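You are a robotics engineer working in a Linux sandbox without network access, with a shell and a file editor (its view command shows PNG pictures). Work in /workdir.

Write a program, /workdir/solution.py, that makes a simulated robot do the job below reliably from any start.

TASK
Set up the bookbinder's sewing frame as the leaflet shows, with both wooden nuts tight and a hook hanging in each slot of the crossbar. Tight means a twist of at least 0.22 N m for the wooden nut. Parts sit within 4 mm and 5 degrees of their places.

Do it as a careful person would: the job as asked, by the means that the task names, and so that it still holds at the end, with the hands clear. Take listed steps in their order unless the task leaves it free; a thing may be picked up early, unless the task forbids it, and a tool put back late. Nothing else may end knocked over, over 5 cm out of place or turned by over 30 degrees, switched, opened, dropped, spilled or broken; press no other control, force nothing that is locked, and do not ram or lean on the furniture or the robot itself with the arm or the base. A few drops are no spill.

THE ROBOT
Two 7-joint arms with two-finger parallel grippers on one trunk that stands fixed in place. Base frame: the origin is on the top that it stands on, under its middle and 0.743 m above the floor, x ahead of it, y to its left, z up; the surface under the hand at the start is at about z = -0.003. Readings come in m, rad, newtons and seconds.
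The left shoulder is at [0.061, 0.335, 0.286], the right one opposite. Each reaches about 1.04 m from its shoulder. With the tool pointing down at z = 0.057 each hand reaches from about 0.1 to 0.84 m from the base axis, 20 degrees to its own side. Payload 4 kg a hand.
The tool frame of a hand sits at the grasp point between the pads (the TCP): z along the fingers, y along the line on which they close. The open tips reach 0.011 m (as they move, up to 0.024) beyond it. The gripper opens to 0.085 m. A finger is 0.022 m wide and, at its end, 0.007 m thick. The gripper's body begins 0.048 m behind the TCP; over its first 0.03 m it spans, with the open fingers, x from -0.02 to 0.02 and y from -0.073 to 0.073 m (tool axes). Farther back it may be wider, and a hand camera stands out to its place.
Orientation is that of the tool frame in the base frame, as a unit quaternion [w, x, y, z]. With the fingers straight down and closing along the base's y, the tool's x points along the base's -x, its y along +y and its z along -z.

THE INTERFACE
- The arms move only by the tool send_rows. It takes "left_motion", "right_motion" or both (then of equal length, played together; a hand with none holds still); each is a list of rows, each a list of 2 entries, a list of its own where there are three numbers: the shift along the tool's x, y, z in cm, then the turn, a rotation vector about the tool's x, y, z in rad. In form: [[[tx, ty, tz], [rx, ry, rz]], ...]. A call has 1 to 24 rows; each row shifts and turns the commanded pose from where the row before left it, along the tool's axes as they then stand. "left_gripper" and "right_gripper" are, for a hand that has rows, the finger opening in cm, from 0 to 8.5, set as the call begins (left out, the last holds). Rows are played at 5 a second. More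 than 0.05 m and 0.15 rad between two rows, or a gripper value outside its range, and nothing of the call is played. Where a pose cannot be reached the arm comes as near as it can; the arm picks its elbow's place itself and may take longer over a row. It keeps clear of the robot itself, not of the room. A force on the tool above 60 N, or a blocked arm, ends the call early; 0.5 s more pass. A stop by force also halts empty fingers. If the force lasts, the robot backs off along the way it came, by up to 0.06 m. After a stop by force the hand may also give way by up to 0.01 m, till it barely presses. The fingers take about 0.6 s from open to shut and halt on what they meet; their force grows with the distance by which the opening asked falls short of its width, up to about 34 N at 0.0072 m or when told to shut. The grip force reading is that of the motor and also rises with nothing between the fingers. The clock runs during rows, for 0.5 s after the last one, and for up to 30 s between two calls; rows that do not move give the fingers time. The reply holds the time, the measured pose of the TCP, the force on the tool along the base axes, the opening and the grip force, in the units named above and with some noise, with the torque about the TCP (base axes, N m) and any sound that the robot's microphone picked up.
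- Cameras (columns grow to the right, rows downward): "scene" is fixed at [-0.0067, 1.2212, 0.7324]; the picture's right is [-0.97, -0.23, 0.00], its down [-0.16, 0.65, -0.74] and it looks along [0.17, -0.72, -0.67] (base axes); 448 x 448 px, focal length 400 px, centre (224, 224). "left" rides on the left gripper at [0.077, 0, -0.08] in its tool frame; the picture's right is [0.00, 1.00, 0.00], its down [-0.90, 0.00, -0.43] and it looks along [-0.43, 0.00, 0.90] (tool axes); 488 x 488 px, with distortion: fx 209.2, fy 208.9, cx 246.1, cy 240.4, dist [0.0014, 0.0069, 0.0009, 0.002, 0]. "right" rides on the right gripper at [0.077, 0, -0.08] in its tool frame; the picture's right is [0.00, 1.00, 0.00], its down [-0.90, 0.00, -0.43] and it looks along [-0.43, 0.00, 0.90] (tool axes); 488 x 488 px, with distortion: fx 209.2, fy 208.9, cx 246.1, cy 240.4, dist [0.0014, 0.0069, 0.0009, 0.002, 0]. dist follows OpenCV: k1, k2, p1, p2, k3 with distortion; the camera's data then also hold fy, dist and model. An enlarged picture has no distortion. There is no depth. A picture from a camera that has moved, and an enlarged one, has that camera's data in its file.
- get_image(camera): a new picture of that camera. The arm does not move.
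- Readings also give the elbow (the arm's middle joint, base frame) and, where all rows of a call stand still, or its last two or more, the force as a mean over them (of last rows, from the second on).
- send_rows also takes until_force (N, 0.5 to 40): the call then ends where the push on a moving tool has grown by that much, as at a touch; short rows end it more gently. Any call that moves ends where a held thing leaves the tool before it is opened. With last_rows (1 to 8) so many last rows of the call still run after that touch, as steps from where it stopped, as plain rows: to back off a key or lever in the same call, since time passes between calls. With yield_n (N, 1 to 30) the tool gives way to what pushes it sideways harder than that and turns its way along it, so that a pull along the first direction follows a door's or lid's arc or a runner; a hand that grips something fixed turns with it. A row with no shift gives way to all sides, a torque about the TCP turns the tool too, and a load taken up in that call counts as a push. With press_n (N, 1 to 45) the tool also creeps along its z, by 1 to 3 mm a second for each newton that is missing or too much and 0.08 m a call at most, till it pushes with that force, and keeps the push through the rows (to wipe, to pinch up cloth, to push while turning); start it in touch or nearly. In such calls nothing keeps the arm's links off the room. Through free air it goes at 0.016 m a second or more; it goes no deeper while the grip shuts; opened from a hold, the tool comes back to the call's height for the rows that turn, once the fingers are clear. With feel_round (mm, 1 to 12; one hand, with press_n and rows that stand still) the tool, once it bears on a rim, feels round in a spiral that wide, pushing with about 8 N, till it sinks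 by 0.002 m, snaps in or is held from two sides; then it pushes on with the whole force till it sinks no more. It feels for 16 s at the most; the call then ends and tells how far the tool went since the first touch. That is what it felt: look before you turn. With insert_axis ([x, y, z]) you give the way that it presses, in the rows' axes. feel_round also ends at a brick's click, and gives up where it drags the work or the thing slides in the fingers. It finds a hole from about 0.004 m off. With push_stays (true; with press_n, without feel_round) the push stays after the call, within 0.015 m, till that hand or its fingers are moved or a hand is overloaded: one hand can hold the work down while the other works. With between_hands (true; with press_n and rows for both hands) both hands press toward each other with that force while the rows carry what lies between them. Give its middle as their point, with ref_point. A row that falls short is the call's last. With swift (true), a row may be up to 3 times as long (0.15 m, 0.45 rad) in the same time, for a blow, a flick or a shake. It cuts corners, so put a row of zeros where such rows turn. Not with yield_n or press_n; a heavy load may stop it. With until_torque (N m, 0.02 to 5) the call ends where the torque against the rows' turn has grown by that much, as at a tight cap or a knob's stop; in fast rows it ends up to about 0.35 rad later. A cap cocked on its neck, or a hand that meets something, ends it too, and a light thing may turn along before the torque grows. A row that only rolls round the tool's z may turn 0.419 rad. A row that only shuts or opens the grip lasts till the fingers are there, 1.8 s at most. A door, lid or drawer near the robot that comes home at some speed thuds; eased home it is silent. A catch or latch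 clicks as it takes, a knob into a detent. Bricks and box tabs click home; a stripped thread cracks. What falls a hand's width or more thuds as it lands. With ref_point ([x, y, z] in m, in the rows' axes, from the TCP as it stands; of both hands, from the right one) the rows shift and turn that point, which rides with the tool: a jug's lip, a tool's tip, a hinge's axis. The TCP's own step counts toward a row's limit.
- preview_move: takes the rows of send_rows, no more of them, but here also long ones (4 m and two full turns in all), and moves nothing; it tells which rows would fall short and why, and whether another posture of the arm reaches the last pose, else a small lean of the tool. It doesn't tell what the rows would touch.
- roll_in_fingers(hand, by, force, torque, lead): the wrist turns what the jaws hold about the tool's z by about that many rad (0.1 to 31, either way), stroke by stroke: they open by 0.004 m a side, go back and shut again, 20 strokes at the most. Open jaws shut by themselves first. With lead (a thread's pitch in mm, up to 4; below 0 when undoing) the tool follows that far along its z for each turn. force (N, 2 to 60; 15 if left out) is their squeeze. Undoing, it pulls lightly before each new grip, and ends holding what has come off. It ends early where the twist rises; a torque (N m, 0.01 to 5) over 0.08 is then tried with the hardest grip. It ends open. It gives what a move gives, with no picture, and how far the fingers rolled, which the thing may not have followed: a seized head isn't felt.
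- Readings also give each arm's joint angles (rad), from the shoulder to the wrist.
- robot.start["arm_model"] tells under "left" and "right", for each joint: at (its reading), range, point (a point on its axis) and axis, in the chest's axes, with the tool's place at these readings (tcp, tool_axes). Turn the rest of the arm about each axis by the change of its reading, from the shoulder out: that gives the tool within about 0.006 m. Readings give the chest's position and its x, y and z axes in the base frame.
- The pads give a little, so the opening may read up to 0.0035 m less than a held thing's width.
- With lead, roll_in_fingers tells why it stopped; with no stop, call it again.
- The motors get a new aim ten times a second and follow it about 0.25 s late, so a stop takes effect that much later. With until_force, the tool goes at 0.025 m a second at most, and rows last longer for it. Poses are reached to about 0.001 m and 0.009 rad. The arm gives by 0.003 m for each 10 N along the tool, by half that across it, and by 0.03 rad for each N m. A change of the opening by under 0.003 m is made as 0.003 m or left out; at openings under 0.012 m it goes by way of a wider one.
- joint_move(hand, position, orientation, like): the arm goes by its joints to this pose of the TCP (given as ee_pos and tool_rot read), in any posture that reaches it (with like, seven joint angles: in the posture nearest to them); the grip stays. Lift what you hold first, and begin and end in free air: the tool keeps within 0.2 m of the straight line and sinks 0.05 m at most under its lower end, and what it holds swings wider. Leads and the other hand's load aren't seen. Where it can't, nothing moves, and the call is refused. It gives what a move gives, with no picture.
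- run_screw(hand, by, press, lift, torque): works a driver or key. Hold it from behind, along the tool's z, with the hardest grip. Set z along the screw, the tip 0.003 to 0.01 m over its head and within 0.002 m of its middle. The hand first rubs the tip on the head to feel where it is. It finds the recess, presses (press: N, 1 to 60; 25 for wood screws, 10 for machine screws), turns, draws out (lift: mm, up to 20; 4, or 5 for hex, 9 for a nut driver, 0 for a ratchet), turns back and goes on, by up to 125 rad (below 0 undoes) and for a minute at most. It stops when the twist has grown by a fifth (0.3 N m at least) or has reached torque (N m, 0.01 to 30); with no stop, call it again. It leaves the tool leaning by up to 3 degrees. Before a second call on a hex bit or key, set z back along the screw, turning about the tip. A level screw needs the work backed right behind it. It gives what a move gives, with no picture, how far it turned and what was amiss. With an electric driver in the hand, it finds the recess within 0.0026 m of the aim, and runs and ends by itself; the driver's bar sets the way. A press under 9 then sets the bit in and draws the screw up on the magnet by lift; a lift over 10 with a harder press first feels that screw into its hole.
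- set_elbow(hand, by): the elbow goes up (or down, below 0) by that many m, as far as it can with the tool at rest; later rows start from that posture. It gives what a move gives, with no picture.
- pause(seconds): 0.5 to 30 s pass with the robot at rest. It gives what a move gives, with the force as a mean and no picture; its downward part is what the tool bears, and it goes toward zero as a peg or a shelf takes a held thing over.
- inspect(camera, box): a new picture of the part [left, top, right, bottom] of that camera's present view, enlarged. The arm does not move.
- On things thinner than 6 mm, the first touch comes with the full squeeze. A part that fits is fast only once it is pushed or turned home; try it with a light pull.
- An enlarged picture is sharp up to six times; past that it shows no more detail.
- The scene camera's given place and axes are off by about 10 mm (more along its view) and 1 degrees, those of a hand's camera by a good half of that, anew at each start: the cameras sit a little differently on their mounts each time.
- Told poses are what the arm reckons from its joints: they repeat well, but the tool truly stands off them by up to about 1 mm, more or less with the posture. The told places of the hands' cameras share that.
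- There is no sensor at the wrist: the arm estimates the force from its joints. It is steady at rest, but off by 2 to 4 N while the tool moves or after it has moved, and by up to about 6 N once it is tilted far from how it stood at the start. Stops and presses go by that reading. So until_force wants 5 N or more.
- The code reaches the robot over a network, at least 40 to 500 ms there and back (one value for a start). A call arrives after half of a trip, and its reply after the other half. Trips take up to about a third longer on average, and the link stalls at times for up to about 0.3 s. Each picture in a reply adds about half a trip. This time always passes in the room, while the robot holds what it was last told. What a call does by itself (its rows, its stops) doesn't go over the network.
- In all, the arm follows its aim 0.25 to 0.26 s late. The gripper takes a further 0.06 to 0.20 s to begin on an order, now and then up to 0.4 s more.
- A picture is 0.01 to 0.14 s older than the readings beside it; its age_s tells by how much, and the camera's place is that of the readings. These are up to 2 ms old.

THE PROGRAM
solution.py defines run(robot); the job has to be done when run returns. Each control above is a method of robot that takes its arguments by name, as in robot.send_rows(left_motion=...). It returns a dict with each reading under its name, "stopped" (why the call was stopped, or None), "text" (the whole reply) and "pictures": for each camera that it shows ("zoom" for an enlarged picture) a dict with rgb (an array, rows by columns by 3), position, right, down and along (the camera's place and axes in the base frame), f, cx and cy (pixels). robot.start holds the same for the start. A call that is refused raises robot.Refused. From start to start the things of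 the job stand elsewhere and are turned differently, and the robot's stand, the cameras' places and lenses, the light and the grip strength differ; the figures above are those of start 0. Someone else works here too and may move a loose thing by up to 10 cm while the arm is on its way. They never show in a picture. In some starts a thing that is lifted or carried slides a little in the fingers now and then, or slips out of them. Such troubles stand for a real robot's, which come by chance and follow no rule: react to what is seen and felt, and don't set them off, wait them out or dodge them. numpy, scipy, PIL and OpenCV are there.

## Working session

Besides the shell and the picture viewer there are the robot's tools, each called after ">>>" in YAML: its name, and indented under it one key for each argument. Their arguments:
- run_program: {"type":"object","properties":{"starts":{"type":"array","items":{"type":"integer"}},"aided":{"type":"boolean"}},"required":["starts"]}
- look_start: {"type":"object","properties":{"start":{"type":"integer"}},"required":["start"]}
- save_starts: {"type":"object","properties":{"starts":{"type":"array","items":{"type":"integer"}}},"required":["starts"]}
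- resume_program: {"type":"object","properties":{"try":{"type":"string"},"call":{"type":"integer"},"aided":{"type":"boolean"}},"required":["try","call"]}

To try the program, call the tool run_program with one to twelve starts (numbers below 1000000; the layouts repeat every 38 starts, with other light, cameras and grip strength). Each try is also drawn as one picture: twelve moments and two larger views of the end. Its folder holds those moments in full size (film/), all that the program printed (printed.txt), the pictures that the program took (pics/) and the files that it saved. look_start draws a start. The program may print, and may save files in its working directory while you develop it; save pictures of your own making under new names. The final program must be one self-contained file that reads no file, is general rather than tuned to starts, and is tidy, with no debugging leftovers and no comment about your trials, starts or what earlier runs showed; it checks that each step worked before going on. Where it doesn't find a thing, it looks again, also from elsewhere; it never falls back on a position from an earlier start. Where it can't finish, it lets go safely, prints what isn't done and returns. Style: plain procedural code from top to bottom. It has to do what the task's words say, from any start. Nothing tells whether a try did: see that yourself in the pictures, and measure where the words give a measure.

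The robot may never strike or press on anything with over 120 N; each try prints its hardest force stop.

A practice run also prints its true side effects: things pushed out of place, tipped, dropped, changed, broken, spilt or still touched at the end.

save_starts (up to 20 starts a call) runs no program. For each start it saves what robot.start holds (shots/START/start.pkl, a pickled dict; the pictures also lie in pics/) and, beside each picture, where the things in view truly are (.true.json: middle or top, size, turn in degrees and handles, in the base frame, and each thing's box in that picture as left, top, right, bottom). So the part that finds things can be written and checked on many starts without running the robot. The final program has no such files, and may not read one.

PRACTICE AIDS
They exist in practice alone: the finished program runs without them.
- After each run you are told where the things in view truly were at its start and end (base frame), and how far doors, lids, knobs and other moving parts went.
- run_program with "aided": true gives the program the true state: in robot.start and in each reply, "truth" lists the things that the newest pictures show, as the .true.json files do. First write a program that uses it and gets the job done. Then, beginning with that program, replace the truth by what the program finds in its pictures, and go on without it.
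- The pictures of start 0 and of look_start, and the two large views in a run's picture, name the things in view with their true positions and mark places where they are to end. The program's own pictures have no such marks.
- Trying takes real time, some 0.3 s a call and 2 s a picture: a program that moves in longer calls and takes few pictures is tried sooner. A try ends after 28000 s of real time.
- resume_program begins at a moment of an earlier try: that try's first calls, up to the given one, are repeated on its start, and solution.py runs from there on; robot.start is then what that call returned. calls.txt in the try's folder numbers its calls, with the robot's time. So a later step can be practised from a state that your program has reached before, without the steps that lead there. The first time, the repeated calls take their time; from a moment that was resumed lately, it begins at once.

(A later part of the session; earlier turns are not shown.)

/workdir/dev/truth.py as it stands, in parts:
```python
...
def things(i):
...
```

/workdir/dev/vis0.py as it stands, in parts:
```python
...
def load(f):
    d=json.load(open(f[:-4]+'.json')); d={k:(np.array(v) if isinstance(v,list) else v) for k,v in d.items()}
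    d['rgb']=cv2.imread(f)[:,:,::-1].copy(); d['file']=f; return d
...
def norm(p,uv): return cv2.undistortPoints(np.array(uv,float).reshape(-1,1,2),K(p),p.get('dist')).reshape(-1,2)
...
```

```bash
cd /workdir; ls; ls dev runs shots | head -120; cat dev/plib.py; cat dev/vis0.py
```

```text
dev
pics
runs
shots
solution.py
start0
dev:
__pycache__
mont.py
plib.py
truth.py
vis0.py
vis1.py

runs:
002_start1
004_start4
005_start4
006_start4
007_start4
009_start8
010_start4
011_start23
012_start23

shots:
0
1
10
1000
11
12
127
13
14
15
16
17
18
19
2
20
21
22
23
24
25
26
27
28
29
3
30
31
32
33
34
35
36
37
38
4
42
47
5
51
54321
6
7
8
80
85
89
9
999999
import numpy as np, os, sys, time, pickle
from scipy.spatial.transform import Rotation as Rot
np.set_printoptions(precision=4,suppress=True,linewidth=160)
def Rq(q): return Rot.from_quat([q[1],q[2],q[3],q[0]]).as_matrix()
def down(yaw,tilt=0,roll=0):
    return Rot.from_euler('z',yaw).as_matrix()@np.diag([-1.,1,-1])@Rot.from_euler('YX',[tilt,roll]).as_matrix()
class P:
    def __init__(s,robot): s.r=robot; s.st=robot.start; s.truth=robot.start.get('truth'); s.n=0
    def pose(s,h): return np.array(s.st[h+'_ee_pos']),Rq(s.st[h+'_tool_rot'])
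    def up(s,r):
        if 'left_ee_pos' in r: s.st=r
        if r.get('truth'): s.truth=r['truth']
        return r
    def rep(s,h,tag=''):
        r=s.st
        extra=[l for l in r['text'].split('\n') if not l.startswith(('left_','right_','chest','time'))]
        print(tag,'t',r['time'],'p',r[h+'_ee_pos'],'q',r[h+'_tool_rot'],'F',r[h+'_force'],'M',r[h+'_moment'],'w',r[h+'_grip_width'],'ff',r[h+'_finger_force'],'J',r[h+'_joint angles'],r['stopped'],extra)
    def go(s,h,p,R=None,step=0.04,grip=None,tag='',quiet=False,still=0,**kw):
        p=np.array(p,float);p0,R0=s.pose(h)
        if R is None: R=R0
        rv=Rot.from_matrix(R0.T@R).as_rotvec()
        n=max(1,int(np.ceil(max(np.linalg.norm(p-p0)/step,np.linalg.norm(rv)/0.14))))
        rows=[];Rc=R0
        for i in range(n):
            rows.append([list(Rc.T@(p-p0)/n*100),list(rv/n)]);Rc=Rc@Rot.from_rotvec(rv/n).as_matrix()
        rows+=[[[0,0,0],[0,0,0]]]*still
        if grip is not None: kw[h+'_gripper']=grip*100
        for i in range(0,len(rows),24):
            s.up(s.r.send_rows(**{h+'_motion':rows[i:i+24]},**kw))
            if s.st['stopped']: break
        p1,R1=s.pose(h)
        if not quiet: s.rep(h,tag+' err %s %s'%((p1-p)*1000,Rot.from_matrix(R1@R.T).as_rotvec()))
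        return s.st
    def grip(s,h,w,n=5):
        s.up(s.r.send_rows(**{h+'_motion':[[[0,0,0],[0,0,0]]]*n,h+'_gripper':w*100})); s.rep(h,'grip')
    def img(s,c): return s.up(s.r.get_image(camera=c))['pictures'][c]
    def zoom(s,c,pt,half):
        if c=='scene':
            k=s.r.start['pictures']['scene']; d=np.array(pt)-k['position']; v=np.array([d@k['right'],d@k['down'],d@k['along']]); N=448
        else:
            k=s.r.start['pictures'][c]; p,R=s.pose(c); d=R.T@(np.array(pt)-p)-[0.077,0,-0.08]
            v=np.array([d[1],d@[-.9018,0,-.4322],d@[-.4322,0,.9018]]); N=488
        u=k['f']*v[:2]/v[2]+[k['cx'],k['cy']]; r=max(k['f']*half/v[2],N/12)
        u=np.clip(u,r,N-r)
        return s.up(s.r.inspect(camera=c,box=[float(u[0]-r),float(u[1]-r),float(u[0]+r),float(u[1]+r)]))['pictures']['zoom']
    def look(s,h,target,dist,yaw,tilt=0,roll=0,**kw):
        R=down(yaw,tilt,roll); a=R@[-.4322,0,.9018]
        return s.go(h,np.array(target)-a*dist-R@[0.077,0,-0.08],R,**kw)
    def T(s,name): return [t for t in s.truth if t['name']==name]
    def show(s,*names):
        for t in s.truth:
            if t['name'] in names: print('   T',t['name'],t['centre'],t['yaw'],t['tilt'],t['foot_top_z'])
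def jm(b,h,p,R,like=None):
    q=Rot.from_matrix(R).as_quat(); kw={} if like is None else {'like':list(like)}
    b.up(b.r.joint_move(hand=h,position=list(map(float,p)),orientation=[q[3],q[0],q[1],q[2]],**kw)); p1,R1=b.pose(h)
    b.rep(h,'JM err %s %s'%((p1-p)*1000,Rot.from_matrix(R1@R.T).as_rotvec()))
def nat(h,p,yaw):
    sg=1 if h=='left' else -1; az=np.arctan2(p[1]-.333*sg,p[0]-.06); j7=(az-np.pi-yaw+np.pi)%(2*np.pi)-np.pi
    return [-az*sg,0.4,0,1.4,0,1.3,j7*sg]
def best_yaw(h,p,yaw,sym):
    return min((yaw+k*2*np.pi/sym for k in range(sym)),key=lambda y:abs(nat(h,p,y)[6]))
def jgo(b,h,p,yaw): jm(b,h,np.array(p,float),down(yaw),nat(h,p,yaw))
Z=[[0,0,0],[0,0,0]]
def rows(b,h,m,tag='',**kw):
    b.up(b.r.send_rows(**{h+'_motion':m},**kw)); b.rep(h,tag)
_rep=P.rep
def rep(s,h,tag=''):
    r=s.st
    extra=[l for l in r['text'].split('\n') if not l.startswith(('left_','right_','chest','time','left joints','right joints'))]
    print(tag,'t',r['time'],'p',r[h+'_ee_pos'],'F',r[h+'_force'],'M',r[h+'_moment'],'w',r[h+'_grip_width'],'ff',r[h+'_finger_force'],('J %s'%r[h+'_joint angles']) if tag.startswith('JM') else '',(r['stopped'] or '')[:60],[e[:150] for e in extra if not e.startswith('stopped')] or '')
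P.rep=rep
import numpy as np, cv2, json, glob
from scipy.spatial.transform import Rotation as Rot
from scipy.optimize import least_squares
np.set_printoptions(precision=4,suppress=True,linewidth=160)
def load(f):
    d=json.load(open(f[:-4]+'.json')); d={k:(np.array(v) if isinstance(v,list) else v) for k,v in d.items()}
    d['rgb']=cv2.imread(f)[:,:,::-1].copy(); d['file']=f; return d
def frame(p,fix):
    R=np.c_[p['right'],p['down'],p['along']]
    u,_,vt=np.linalg.svd(R); R=u@vt
    return p['position']+R@fix[3:6], R@Rot.from_rotvec(fix[:3]).as_matrix()
def K(p): return np.array([[p['f'],0,p['cx']-.5],[0,p.get('fy',p['f']),p['cy']-.5],[0,0,1]])
def norm(p,uv): return cv2.undistortPoints(np.array(uv,float).reshape(-1,1,2),K(p),p.get('dist')).reshape(-1,2)
def proj(p,fix,X):
    c,R=frame(p,fix); v=(np.array(X,float).reshape(-1,3)-c)@R
    return cv2.projectPoints(v,np.zeros(3),np.zeros(3),K(p),p.get('dist'))[0].reshape(-1,2)
def rays(p,fix,uv):
    c,R=frame(p,fix); n=norm(p,uv); d=np.c_[n,np.ones(len(n))]@R.T
    return c,d/np.linalg.norm(d,axis=1)[:,None]
def feats(p,ct=0.012):
    g=cv2.cvtColor(p['rgb'],cv2.COLOR_RGB2GRAY)
    kp,de=cv2.SIFT_create(contrastThreshold=ct,enable_precise_upscale=True).detectAndCompute(g,None)
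    return np.array([k.pt for k in kp]),de
def match(a,b):
    m=cv2.BFMatcher().knnMatch(a[1],b[1],k=2)
    m=np.array([(x.queryIdx,x.trainIdx) for x,y in m if x.distance<0.75*y.distance]).reshape(-1,2)
    return a[0][m[:,0]],b[0][m[:,1]]
def tri(c1,d1,c2,d2):
    b=c2-c1; n=np.cross(d1,d2); nn=(n*n).sum(1)+1e-12
    t1=(np.cross(b,d2)*n).sum(1)/nn; t2=(np.cross(b,d1)*n).sum(1)/nn
    gap=n@b/np.sqrt(nn)
    return (c1+t1[:,None]*d1+c2+t2[:,None]*d2)/2,gap/np.hypot(t1,t2),t1,t2
def calib(ps):
    F=[feats(p) for p in ps]; M=[]
    for i in range(len(ps)):
        for j in range(i):
            if np.linalg.norm(ps[i]['position']-ps[j]['position'])<0.03: continue
            a,b=match(F[i],F[j])
            if len(a)<5: continue
            X,e,t1,t2=tri(*rays(ps[i],np.zeros(6),a),*rays(ps[j],np.zeros(6),b))
            k=(abs(e)<0.04)&(t1>.15)&(t2>.15)&(t1<1.6)&(np.linalg.norm(a-b,axis=1)>3)
            if k.sum()>3: M.append((i,j,a[k],b[k]))
    def res(x): return np.concatenate([tri(*rays(ps[i],x,a),*rays(ps[j],x,b))[1] for i,j,a,b in M])*1000
    x=np.zeros(6)
    for s in (5,1): x=least_squares(res,x,loss='cauchy',f_scale=s,x_scale=.01).x
    r=res(x); X=np.concatenate([tri(*rays(ps[i],x,a),*rays(ps[j],x,b))[0] for i,j,a,b in M])
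    return x,r,X,M
```

```bash
cd /workdir; cat dev/vis1.py; cat dev/truth.py; cat dev/mont.py; cat solution.py
```

```text
from vis0 import *
from scipy import ndimage
def project(p,fix,X):
    c,R=frame(p,fix); v=(X-c)@R; z=np.maximum(v[...,2],1e-3); x=v[...,0]/z; y=v[...,1]/z
    if 'dist' in p:
        k1,k2,p1,p2,k3=p['dist']; r=np.minimum(x*x+y*y,4); g=1+k1*r+k2*r*r+k3*r**3
        x,y=x*g+2*p1*x*y+p2*(r+2*x*x),y*g+p1*(r+2*y*y)+2*p2*x*y
    return np.stack([x*p['f']+p['cx']-.5,y*p.get('fy',p['f'])+p['cy']-.5],-1)
def lab(p):
    if 'log' not in p: p['log']=cv2.GaussianBlur(np.log(p['rgb'].astype(np.float32)+12),(0,0),0.8)
    return p['log']
def sample(im,uv):
    uv=uv.astype(np.float32); sh=uv.shape[:-1]; m=uv.reshape(sh[0],-1,2)
    return cv2.remap(im,m[...,0],m[...,1],cv2.INTER_LINEAR,borderMode=cv2.BORDER_REPLICATE).reshape(*sh,-1)
def poly(P,n,closed=True,m=0.12):
    P=np.array(P,float); Q=np.roll(P,-1,0)
    if not closed: P,Q=P[:-1],Q[:-1]
    t=np.linspace(m,1-m,n)[None,:,None]
    X=P[:,None]+(Q-P)[:,None]*t; T=np.broadcast_to((Q-P)[:,None],X.shape)
    T=T/np.linalg.norm(T,axis=-1,keepdims=True)
    return np.c_[X.reshape(-1,3),T.reshape(-1,3)]
def rect(x,y,z,a,b,n): return poly([[x+a,y+b,z],[x-a,y+b,z],[x-a,y-b,z],[x+a,y-b,z]],n)
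def circ(x,y,z,r,n,a0=0,a1=2*np.pi):
    a=a0+(a1-a0)*(np.arange(n)+.5)/n
    return np.c_[x+r*np.cos(a),y+r*np.sin(a),z+0*a,-np.sin(a),np.cos(a),0*a]
def place(E,o,yaw):
    R=Rot.from_euler('z',yaw).as_matrix(); return np.c_[E[:,:3]@R.T+o,E[:,3:]@R.T]
def fit(model,x0,sig,pics,fixf,reach=(12,5,2.5),signed=0,verbose=False):
    """model(x,k)->edges; fixf(x,k)->fix"""
    x0=np.array(x0,float); sig=np.array(sig,float); x=x0.copy(); free=np.flatnonzero(sig>0)
    for W in reach:
        Js=[];Ss=[];ids=[]
        off=np.linspace(-2*W,2*W,int(8*W)+1) if W<4 else np.arange(-2*W,2*W+.5,1.)
        for k,p in enumerate(pics):
            E=model(x,k); f=fixf(x,k); uv=project(p,f,E[:,:3]); t=project(p,f,E[:,:3]+1e-4*E[:,3:])-uv
            t/=np.linalg.norm(t,axis=1,keepdims=True)+1e-12; n=np.c_[t[:,1],-t[:,0]]
            ok=(uv.min(1)>3)&(uv.max(1)<p['rgb'].shape[0]-4)
            J=np.stack([((project(p,fixf(x+d,k),model(x+d,k)[:,:3])-uv)*n).sum(1)/1e-3 for d in np.diag(sig*1e-3)[free]],1)
            g=uv[:,None,None]+off[None,:,None,None]*n[:,None,None]+np.array([-2,0,2])[None,None,:,None]*t[:,None,None]
            D=(sample(lab(p),g+.7*n[:,None,None])-sample(lab(p),g-.7*n[:,None,None])).mean(2)
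            S=np.maximum(signed*D.mean(-1),0) if signed else np.linalg.norm(D,axis=-1)
            S=S**2; S=S/(S.max(1,keepdims=True)+1e-4)
            Js.append(J[ok]);Ss.append(S[ok]);ids.append(np.full(ok.sum(),k))
        J=np.concatenate(Js);S=np.concatenate(Ss);ids=np.concatenate(ids); d=np.zeros(len(free)); pr=((x-x0)[free]/sig[free])
        for s in np.geomspace(W,W/2.5,12):
            w=S*np.exp(-.5*((off-(J@d)[:,None])/s)**2); tw=w.sum(1)+1e-9; tg=w@off/tw; tw=tw/tw.mean()
            d=np.linalg.solve((J.T*tw)@J+np.eye(len(free))*s*s,J.T@(tw*tg)-pr*s*s)
        x[free]+=d*sig[free]; r=tg-J@d
    if verbose: print(' res px',[round(float(np.sqrt(np.average(r[ids==k]**2,weights=tw[ids==k]))),2) for k in range(len(pics)) if (ids==k).any()])
    return x
def draw(p,fix,E,col=(0,255,0),im=None,up=2):
    if im is None: im=cv2.resize(p['rgb'],None,fx=up,fy=up,interpolation=cv2.INTER_CUBIC)
    for u in (project(p,fix,E[:,:3])+.5)*up-.5:
        if abs(u).max()<5000: cv2.circle(im,(int(round(u[0])),int(round(u[1]))),1,col,-1)
    return im
def rectify(p,fix,o,u,v,ur,vr,res,grid=0.005):
    U,V=np.meshgrid(np.arange(ur[0],ur[1],res),np.arange(vr[1],vr[0],-res))
    im=sample(p['rgb'],project(p,fix,np.array(o)+U[...,None]*np.array(u)+V[...,None]*np.array(v))).copy()
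    for a in np.arange(np.ceil(ur[0]/grid)*grid,ur[1],grid):
        for b in np.arange(np.ceil(vr[0]/grid)*grid,vr[1],grid):
            q=(int(round((a-ur[0])/res)),int(round((vr[1]-b)/res))); cv2.circle(im,q,1,(255,0,0) if abs(a)<1e-6 or abs(b)<1e-6 else (0,255,0),-1)
    for b in np.arange(np.ceil(vr[0]/grid/2)*grid*2,vr[1],grid*2): cv2.putText(im,'%d'%round(b*1000),(0,int((vr[1]-b)/res)+4),0,.4,(255,255,255))
    return im
def lathe(prof,o,c,n=6,axis=np.array([0,0,1.])):
    out=[]; o=np.array(o,float)
    for seg in prof:
        if seg[0]=='side':
            _,r,z0,z1=seg; d=c-o; d-=axis*(d@axis); D=np.linalg.norm(d); d/=D; e=np.cross(axis,d)
            for s in (1,-1):
                q=o+d*r*r/D+s*e*r*np.sqrt(1-(r/D)**2); out.append(poly([q+axis*z0,q+axis*z1],n,False))
        else:
            _,r,z,a0,a1=seg; d=c-o; a=np.arctan2(d[1],d[0]); out.append(circ(o[0],o[1],o[2]+z,r,2*n,a+np.radians(a0),a+np.radians(a1)))
    return np.concatenate(out)
import json,os,glob,pickle
import numpy as np
def things(i):
    out=[]
    for c in ('scene','left','right'):
        f=f'/workdir/shots/{i}/pics/000_{c}.true.json'
        if not os.path.exists(f): continue
        for t in json.load(open(f))['things']:
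            if not any(t['name']==u['name'] and t['centre']==u['centre'] for u in out): out.append(t)
    return out
import sys
from PIL import Image, ImageDraw
def mont(files,out,cols=4,size=None,labels=None):
    ims=[Image.open(f).convert('RGB') if isinstance(f,str) else Image.fromarray(f) for f in files]
    if size: ims=[i.resize((size,int(size*i.height/i.width)),Image.LANCZOS) for i in ims]
    w=max(i.width for i in ims);h=max(i.height for i in ims)
    rows=(len(ims)+cols-1)//cols
    M=Image.new('RGB',(w*cols,h*rows))
    d=ImageDraw.Draw(M)
    for k,i in enumerate(ims):
        M.paste(i,((k%cols)*w,(k//cols)*h))
        t=labels[k] if labels else (files[k][-30:] if isinstance(files[k],str) else str(k))
        d.text(((k%cols)*w+3,(k//cols)*h+3),str(t),fill=(255,0,255))
    M.save(out)
if __name__=='__main__':
    mont(sys.argv[4:],sys.argv[1],int(sys.argv[2]),int(sys.argv[3]) or None)
import sys; sys.path.insert(0,'/workdir/dev')
from plib import *
def run(robot):
    b=P(robot); h='left'
    b.up(robot.pause(seconds=0.5)); print(b.st['text'])
    def say(tag):
        r=b.st; n=[t for t in b.truth if t['name']=='wooden nut' and t['centre'][2]>.1]; bed=b.T('sewing frame bed'); up=b.T('frame upright')
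        print(tag,r['time'],'Mz',r['left_moment'][2],'F',r['left_force'],'J7',r['left_joint angles'][6],'yaw %.1f'%np.degrees(np.arctan2(*(-b.pose(h)[1][1::-1,0]))),'nut',n and (n[0]['yaw'],n[0]['centre'][2]),'bed',bed and bed[0]['yaw'],[u['yaw'] for u in up],[l for l in r['text'].split('\n') if not l.startswith(('left','right','chest','time'))] or '')
    def turn(a,n,tag,dz=0,**kw):
        b.up(robot.send_rows(left_motion=[[[0,0,dz],[0,0,a]]]*n+[Z]*2,**kw)); say(tag)
    b.img('scene')
    j7=b.st['left_joint angles'][6]
    turn((-2.3-j7)/14,14,'back'); b.grip(h,0); 
    turn(.3,14,'fwd',dz=.0095)
    b.grip(h,.06); turn(-.3,14,'back'); b.grip(h,0)
    for i in range(34): turn(.08,1,'step')
```

View /workdir/start0/pics/000_scene.png

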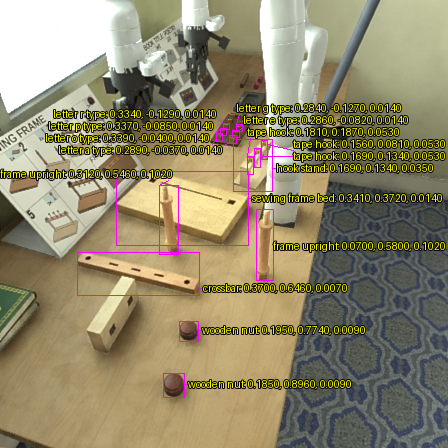

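```bash
cd /workdir; ls runs/*/pics | head -150; python -c "
import sys;sys.path.insert(0,'dev')
from truth import *
for t in things(0): print(t)
import pickle
s=pickle.load(open('shots/0/start.pkl','rb'))
print(s.keys()); print(s['arm_model'])
"; python dev/mont.py /tmp/a.png 3 0 shots/0/pics/000_left.png shots/0/pics/000_right.png shots/0/pics/000_scene.png
```

```text
runs/002_start1/pics:
000_left.json
000_left.png
000_right.json
000_right.png
000_scene.json
000_scene.png

runs/004_start4/pics:
000_left.json
000_left.png
000_right.json
000_right.png
000_scene.json
000_scene.png
001_zoom.json
001_zoom.png
002_zoom.json
002_zoom.png
003_zoom.json
003_zoom.png
004_zoom.json
004_zoom.png
005_zoom.json
005_zoom.png
006_zoom.json
006_zoom.png
007_zoom.json
007_zoom.png
008_zoom.json
008_zoom.png
009_zoom.json
009_zoom.png
012_left.json
012_left.png
013_zoom.json
013_zoom.png

runs/005_start4/pics:
000_left.json
000_left.png
000_right.json
000_right.png
000_scene.json
000_scene.png
002_left.json
002_left.png
003_zoom.json
003_zoom.png
006_left.json
006_left.png
007_zoom.json
007_zoom.png
009_left.json
009_left.png
010_zoom.json
010_zoom.png
013_left.json
013_left.png
014_zoom.json
014_zoom.png
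017_left.json
017_left.png
018_zoom.json
018_zoom.png
020_left.json
020_left.png
021_zoom.json
021_zoom.png
024_left.json
024_left.png
025_zoom.json
025_zoom.png
036_left.json
036_left.png
037_zoom.json
037_zoom.png
038_zoom.json
038_zoom.png
039_zoom.json
039_zoom.png

runs/006_start4/pics:
000_left.json
000_left.png
000_right.json
000_right.png
000_scene.json
000_scene.png
044_left.json
044_left.png
045_zoom.json
045_zoom.png
048_left.json
048_left.png
049_zoom.json
049_zoom.png
053_left.json
053_left.png
054_zoom.json
054_zoom.png
055_zoom.json
055_zoom.png
056_zoom.json
056_zoom.png
057_zoom.json
057_zoom.png
063_left.json
063_left.png
064_zoom.json
064_zoom.png
069_right.json
069_right.png
070_zoom.json
070_zoom.png
071_zoom.json
071_zoom.png
074_right.json
074_right.png
075_zoom.json
075_zoom.png
076_zoom.json
076_zoom.png

runs/007_start4/pics:
000_left.json
000_left.png
000_right.json
000_right.png
000_scene.json
000_scene.png
001_zoom.json
001_zoom.png
002_zoom.json
002_zoom.png
003_zoom.json
003_zoom.png
004_zoom.json
004_zoom.png
005_zoom.json
005_zoom.png
006_zoom.json
006_zoom.png
009_zoom.json
009_zoom.png
011_zoom.json
011_zoom.png

runs/009_start8/pics:
000_left.json
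{'name': 'sewing frame bed', 'centre': [0.341, 0.372, 0.014], 'size': [0.336, 0.188, 0.034], 'yaw': 169.0, 'tilt': 0, 'foot_top_z': [-0.003, 0.031], 'box': [116, 171, 248, 245]}
{'name': 'frame upright', 'centre': [0.312, 0.546, 0.102], 'size': [0.034, 0.034, 0.21], 'yaw': 53.0, 'tilt': 0, 'foot_top_z': [-0.003, 0.207], 'box': [159, 185, 178, 254]}
{'name': 'frame upright', 'centre': [0.07, 0.58, 0.102], 'size': [0.034, 0.034, 0.21], 'yaw': 114.0, 'tilt': 0, 'foot_top_z': [-0.003, 0.207], 'box': [256, 209, 273, 280]}
{'name': 'crossbar', 'centre': [0.37, 0.646, 0.007], 'size': [0.316, 0.034, 0.02], 'yaw': -4.0, 'tilt': 0, 'foot_top_z': [-0.003, 0.017], 'box': [77, 252, 199, 295]}
{'name': 'tape hook', 'centre': [0.181, 0.187, 0.053], 'size': [0.02, 0.019, 0.068], 'yaw': -103.0, 'tilt': 0, 'foot_top_z': [0.019, 0.087], 'box': [247, 156, 253, 174]}
{'name': 'tape hook', 'centre': [0.169, 0.134, 0.053], 'size': [0.02, 0.019, 0.068], 'yaw': -103.0, 'tilt': 0, 'foot_top_z': [0.019, 0.087], 'box': [254, 148, 260, 167]}
{'name': 'tape hook', 'centre': [0.156, 0.081, 0.053], 'size': [0.02, 0.019, 0.068], 'yaw': -103.0, 'tilt': 0, 'foot_top_z': [0.019, 0.087], 'box': [261, 140, 267, 159]}
{'name': 'wooden nut', 'centre': [0.195, 0.774, 0.009], 'size': [0.04, 0.04, 0.025], 'yaw': 150.0, 'tilt': 0, 'foot_top_z': [-0.003, 0.022], 'box': [179, 321, 198, 341]}
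{'name': 'wooden nut', 'centre': [0.185, 0.896, 0.009], 'size': [0.04, 0.04, 0.025], 'yaw': 32.0, 'tilt': 0, 'foot_top_z': [-0.003, 0.022], 'box': [163, 373, 184, 397]}
{'name': 'letter o type', 'centre': [0.339, -0.04, 0.014], 'size': [0.016, 0.02, 0.023], 'yaw': -93.0, 'tilt': 0, 'foot_top_z': [0.003, 0.026], 'box': [216, 133, 222, 141]}
{'name': 'letter a type', 'centre': [0.289, -0.037, 0.014], 'size': [0.018, 0.02, 0.023], 'yaw': -93.0, 'tilt': 0, 'foot_top_z': [0.003, 0.026], 'box': [229, 135, 236, 143]}
{'name': 'letter p type', 'centre': [0.337, -0.085, 0.014], 'size': [0.015, 0.02, 0.023], 'yaw': -93.0, 'tilt': 0, 'foot_top_z': [0.003, 0.026], 'box': [220, 128, 226, 135]}
{'name': 'letter e type', 'centre': [0.286, -0.082, 0.014], 'size': [0.015, 0.02, 0.023], 'yaw': -93.0, 'tilt': 0, 'foot_top_z': [0.003, 0.026], 'box': [232, 130, 239, 137]}
{'name': 'hook stand', 'centre': [0.169, 0.134, 0.035], 'size': [0.188, 0.079, 0.075], 'yaw': -103.0, 'tilt': 0, 'foot_top_z': [-0.003, 0.072], 'box': [233, 139, 272, 191]}
{'name': 'letter r type', 'centre': [0.334, -0.129, 0.014], 'size': [0.017, 0.02, 0.023], 'yaw': -93.0, 'tilt': 0, 'foot_top_z': [0.003, 0.026], 'box': [223, 123, 229, 129]}
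{'name': 'letter g type', 'centre': [0.284, -0.127, 0.014], 'size': [0.016, 0.02, 0.023], 'yaw': -93.0, 'tilt': 0, 'foot_top_z': [0.003, 0.026], 'box': [236, 124, 242, 131]}
dict_keys(['stopped', 'text', 'time', 'left_ee_pos', 'left_tool_rot', 'left_force', 'left_moment', 'left_grip_width', 'left_finger_force', 'left_joint angles', 'left_elbow', 'right_ee_pos', 'right_tool_rot', 'right_force', 'right_moment', 'right_grip_width', 'right_finger_force', 'right_joint angles', 'right_elbow', 'chest position', 'chest axes', 'pictures', 'arm_model'])
{'left': {'at': [0.20961, 0.15237, 0.75765, 1.72404, -0.11083, 1.30778, -2.56965], 'range': [[-3.05433, 3.05433], [-2.19911, 2.19911], [-3.05433, 3.05433], [0.03491, 2.53073], [-3.05433, 3.05433], [-2.04204, 2.04204], [-3.05433, 3.05433]], 'point': [[0.06, 0.33, -0.1283], [0.0611, 0.3353, 0.0], [0.0937, 0.3348, 0.208], [0.1282, 0.3228, 0.4153], [0.3009, 0.426, 0.3604], [0.3871, 0.4811, 0.3329], [0.3874, 0.4807, 0.1655]], 'axis': [[0.0, 0.0, -1.0], [0.208, 0.9781, 0.0], [0.1485, -0.0316, 0.9884], [-0.5132, 0.8519, 0.1043], [0.8128, 0.5215, -0.2598], [-0.5406, 0.8413, -0.0024], [0.0015, -0.0019, -1.0]], 'slides': [False, False, False, False, False, False, False], 'tcp': [0.3876, 0.4804, 0.0234], 'tool_axes': [[-1.0, 0.0009, -0.0015], [0.0009, 1.0, -0.0019], [0.0015, -0.0019, -1.0]]}, 'right': {'at': [0.93009, 0.48712, 0.03892, 1.30044, -0.01868, 1.3528, 2.2499], 'range': [[-3.05433, 3.05433], [-2.19911, 2.19911], [-3.05433, 3.05433], [0.03491, 2.53073], [-3.05433, 3.05433], [-2.04204, 2.04204], [-3.05433, 3.05433]], 'point': [[0.06, -0.33, -0.1283], [0.0643, -0.3332, 0.0], [0.1283, -0.2581, 0.1859], [0.1822, -0.1751, 0.3717], [0.3051, -0.0127, 0.3268], [0.3699, 0.0679, 0.3041], [0.3699, 0.0682, 0.1366]], 'axis': [[0.0, 0.0, 1.0], [-0.8017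, 0.5978, 0.0], [-0.2798, -0.3753, -0.8837], [-0.7805, 0.6249, -0.0182], [-0.6134, -0.76, 0.2148], [-0.7781, 0.6281, 0.0001], [-0.0009, -0.0013, 1.0]], 'slides': [False, False, False, False, False, False, False], 'tcp': [0.3701, 0.0684, -0.0054], 'tool_axes': [[-1.0, 0.0, -0.0009], [0.0, 1.0, 0.0013], [0.0009, 0.0013, -1.0]]}}
```

View /tmp/a.png

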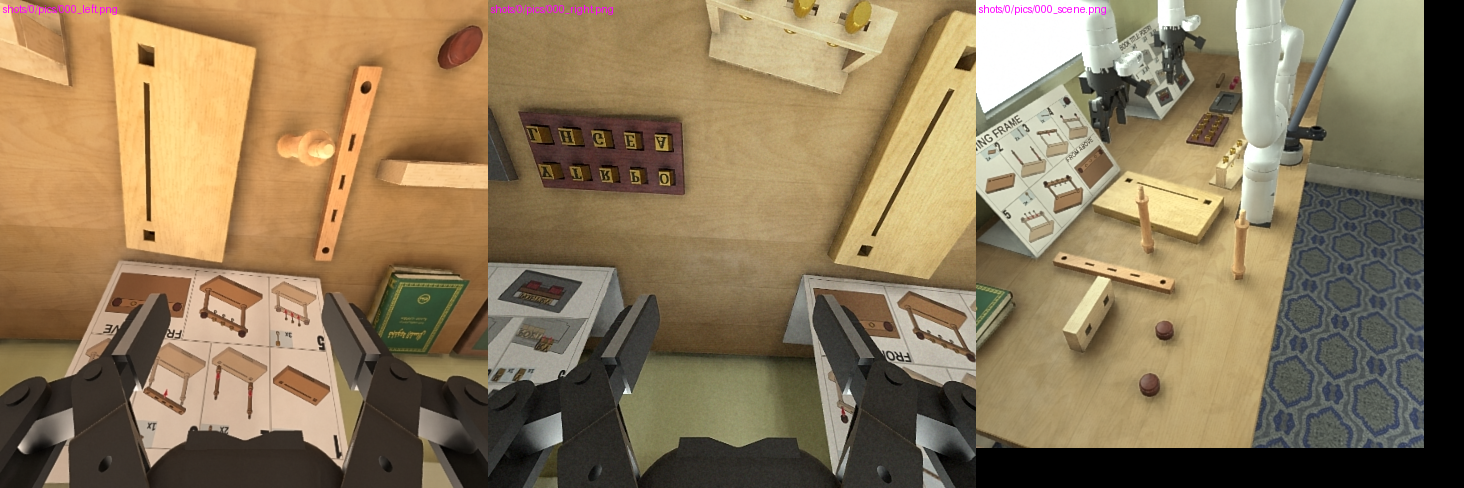

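```bash
cd /workdir; python dev/mont.py /tmp/b.png 4 440 runs/005_start4/pics/002_left.png runs/005_start4/pics/003_zoom.png runs/005_start4/pics/006_left.png runs/005_start4/pics/007_zoom.png runs/005_start4/pics/017_left.png runs/005_start4/pics/018_zoom.png runs/005_start4/pics/036_left.png runs/005_start4/pics/037_zoom.png runs/006_start4/pics/069_right.png runs/006_start4/pics/070_zoom.png runs/006_start4/pics/074_right.png runs/006_start4/pics/075_zoom.png
```

```text
(no output)
```

View /tmp/b.png

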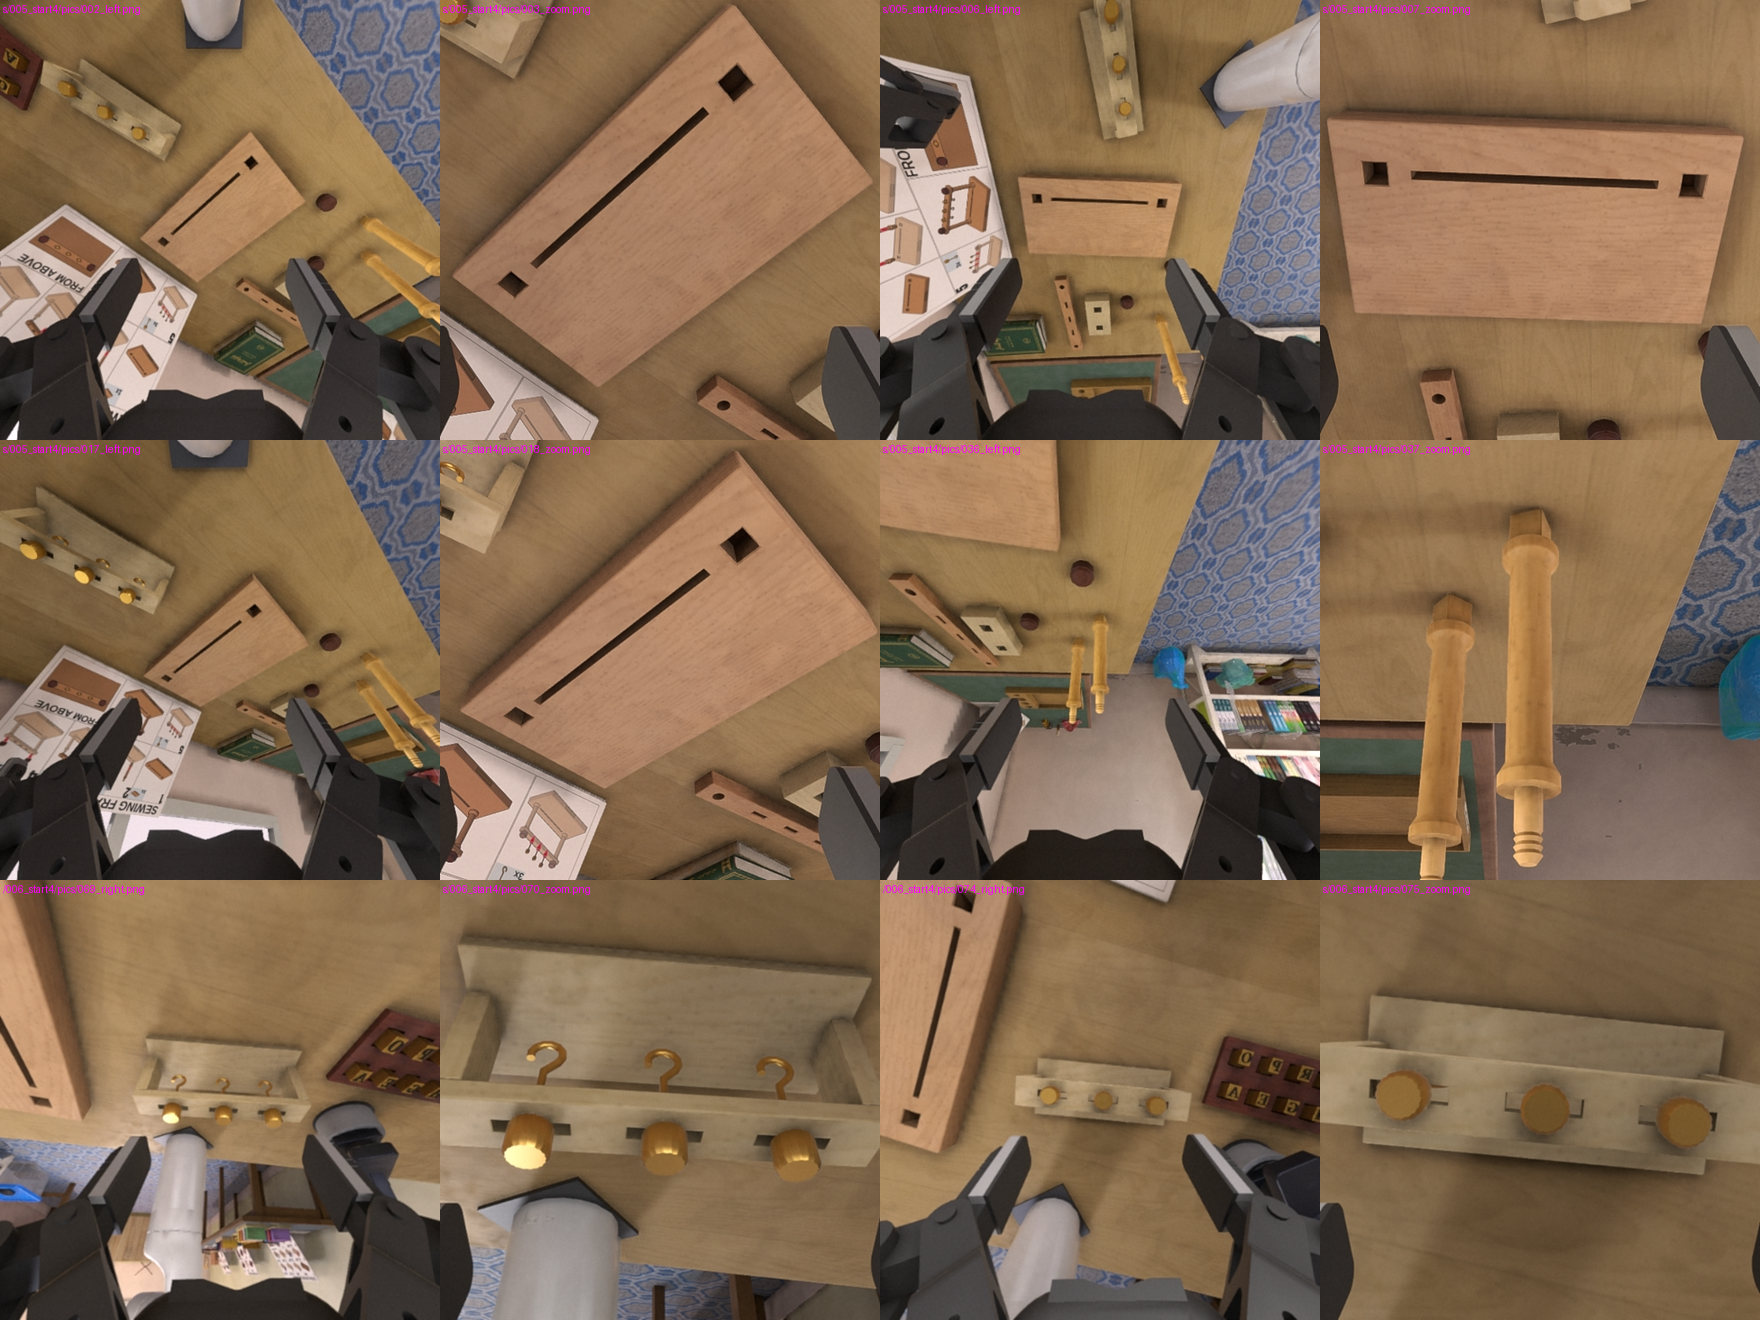

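```bash
cd /workdir; cat > /tmp/k.py <<'E'
import pickle,numpy as np,sys
sys.path.insert(0,'dev')
from truth import *
from scipy.spatial.transform import Rotation as Rot
np.set_printoptions(precision=4,suppress=True,linewidth=160)
for st in (0,5):
  s=pickle.load(open(f'shots/{st}/start.pkl','rb'))
  for h in ('left','right'):
    m=s['arm_model'][h]; P=np.array(m['point']+[m['tcp']]); A=np.array(m['axis']); R=np.array(m['tool_axes']).T
    for i in range(7):
        r=Rot.from_rotvec(-A[i]/np.linalg.norm(A[i])*m['at'][i]).as_matrix()
        P[i+1:]=(P[i+1:]-P[i])@r.T+P[i]; A[i+1:]=A[i+1:]@r.T; R=r@R
    if st==0: print(h,'\n',np.c_[P[:7]+s['chest position'],A],P[7]+s['chest position'],'\n',R)
    else: print(P[7]+s['chest position'])
names=set()
for i in range(38):
    T=things(i if i!=9 else 47)
    names|={t['name'] for t in T}
    print(i,[(t['name'],t['tilt']) for t in T if t['tilt']>2 and 'letter' not in t['name']],end='; ')
print(names)
E
python /tmp/k.py
```

```text
left 
 [[ 0.0599  0.3299  0.1575  0.      0.     -1.    ]
 [ 0.0599  0.3353  0.2858 -0.0001  1.      0.    ]
 [ 0.0599  0.3416  0.4962  0.     -0.      1.    ]
 [ 0.06    0.3353  0.7066  0.      1.     -0.    ]
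 [ 0.06    0.3289  0.9151 -0.      0.0001  1.0001]
 [ 0.06    0.3287  1.021  -0.0001  1.     -0.0001]
 [ 0.06    0.3286  1.1884 -0.0001  0.0001  1.    ]] [0.06   0.3287 1.3305] 
 [[-1.      0.0002 -0.0001]
 [-0.0002 -1.      0.0001]
 [-0.0001  0.0001  1.    ]]
right 
 [[ 0.0599 -0.3301  0.1575  0.      0.      1.    ]
 [ 0.0599 -0.3355  0.2858  0.      1.      0.    ]
 [ 0.0599 -0.3419  0.4962 -0.     -0.     -1.    ]
 [ 0.06   -0.3355  0.7066  0.      1.      0.    ]
 [ 0.06   -0.3291  0.915  -0.0001 -0.0001 -1.    ]
 [ 0.0599 -0.3289  1.0209 -0.      1.     -0.    ]
 [ 0.06   -0.3287  1.1884 -0.     -0.     -1.    ]] [ 0.06   -0.3287  1.3304] 
 [[-1.  0.  0.]
 [-0. -1.  0.]
 [ 0.  0.  1.]]
[0.0598 0.3286 1.3305]
[ 0.06   -0.3287  1.3305]
0 []; 1 []; 2 [('upright stand', 90)]; 3 []; 4 []; 5 []; 6 []; 7 []; 8 []; 9 []; 10 []; 11 [('upright stand', 180)]; 12 [('upright stand', 180)]; 13 [('frame upright', 90)]; 14 []; 15 []; 16 []; 17 []; 18 []; 19 []; 20 [('upright stand', 180)]; 21 [('upright stand', 90)]; 22 []; 23 []; 24 []; 25 []; 26 []; 27 []; 28 [('upright stand', 90)]; 29 []; 30 []; 31 []; 32 []; 33 []; 34 []; 35 []; 36 [('upright stand', 90)]; 37 []; {'tape hook', 'wooden nut', 'frame upright', 'letter r type', 'leaflet', 'upright stand', 'crossbar', 'letter t type', 'book', 'letter a type', 'sewing frame bed', 'letter p type', 'letter g type', 'letter y type', 'type case', 'hook stand', 'letter o type', 'letter e type'}
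```

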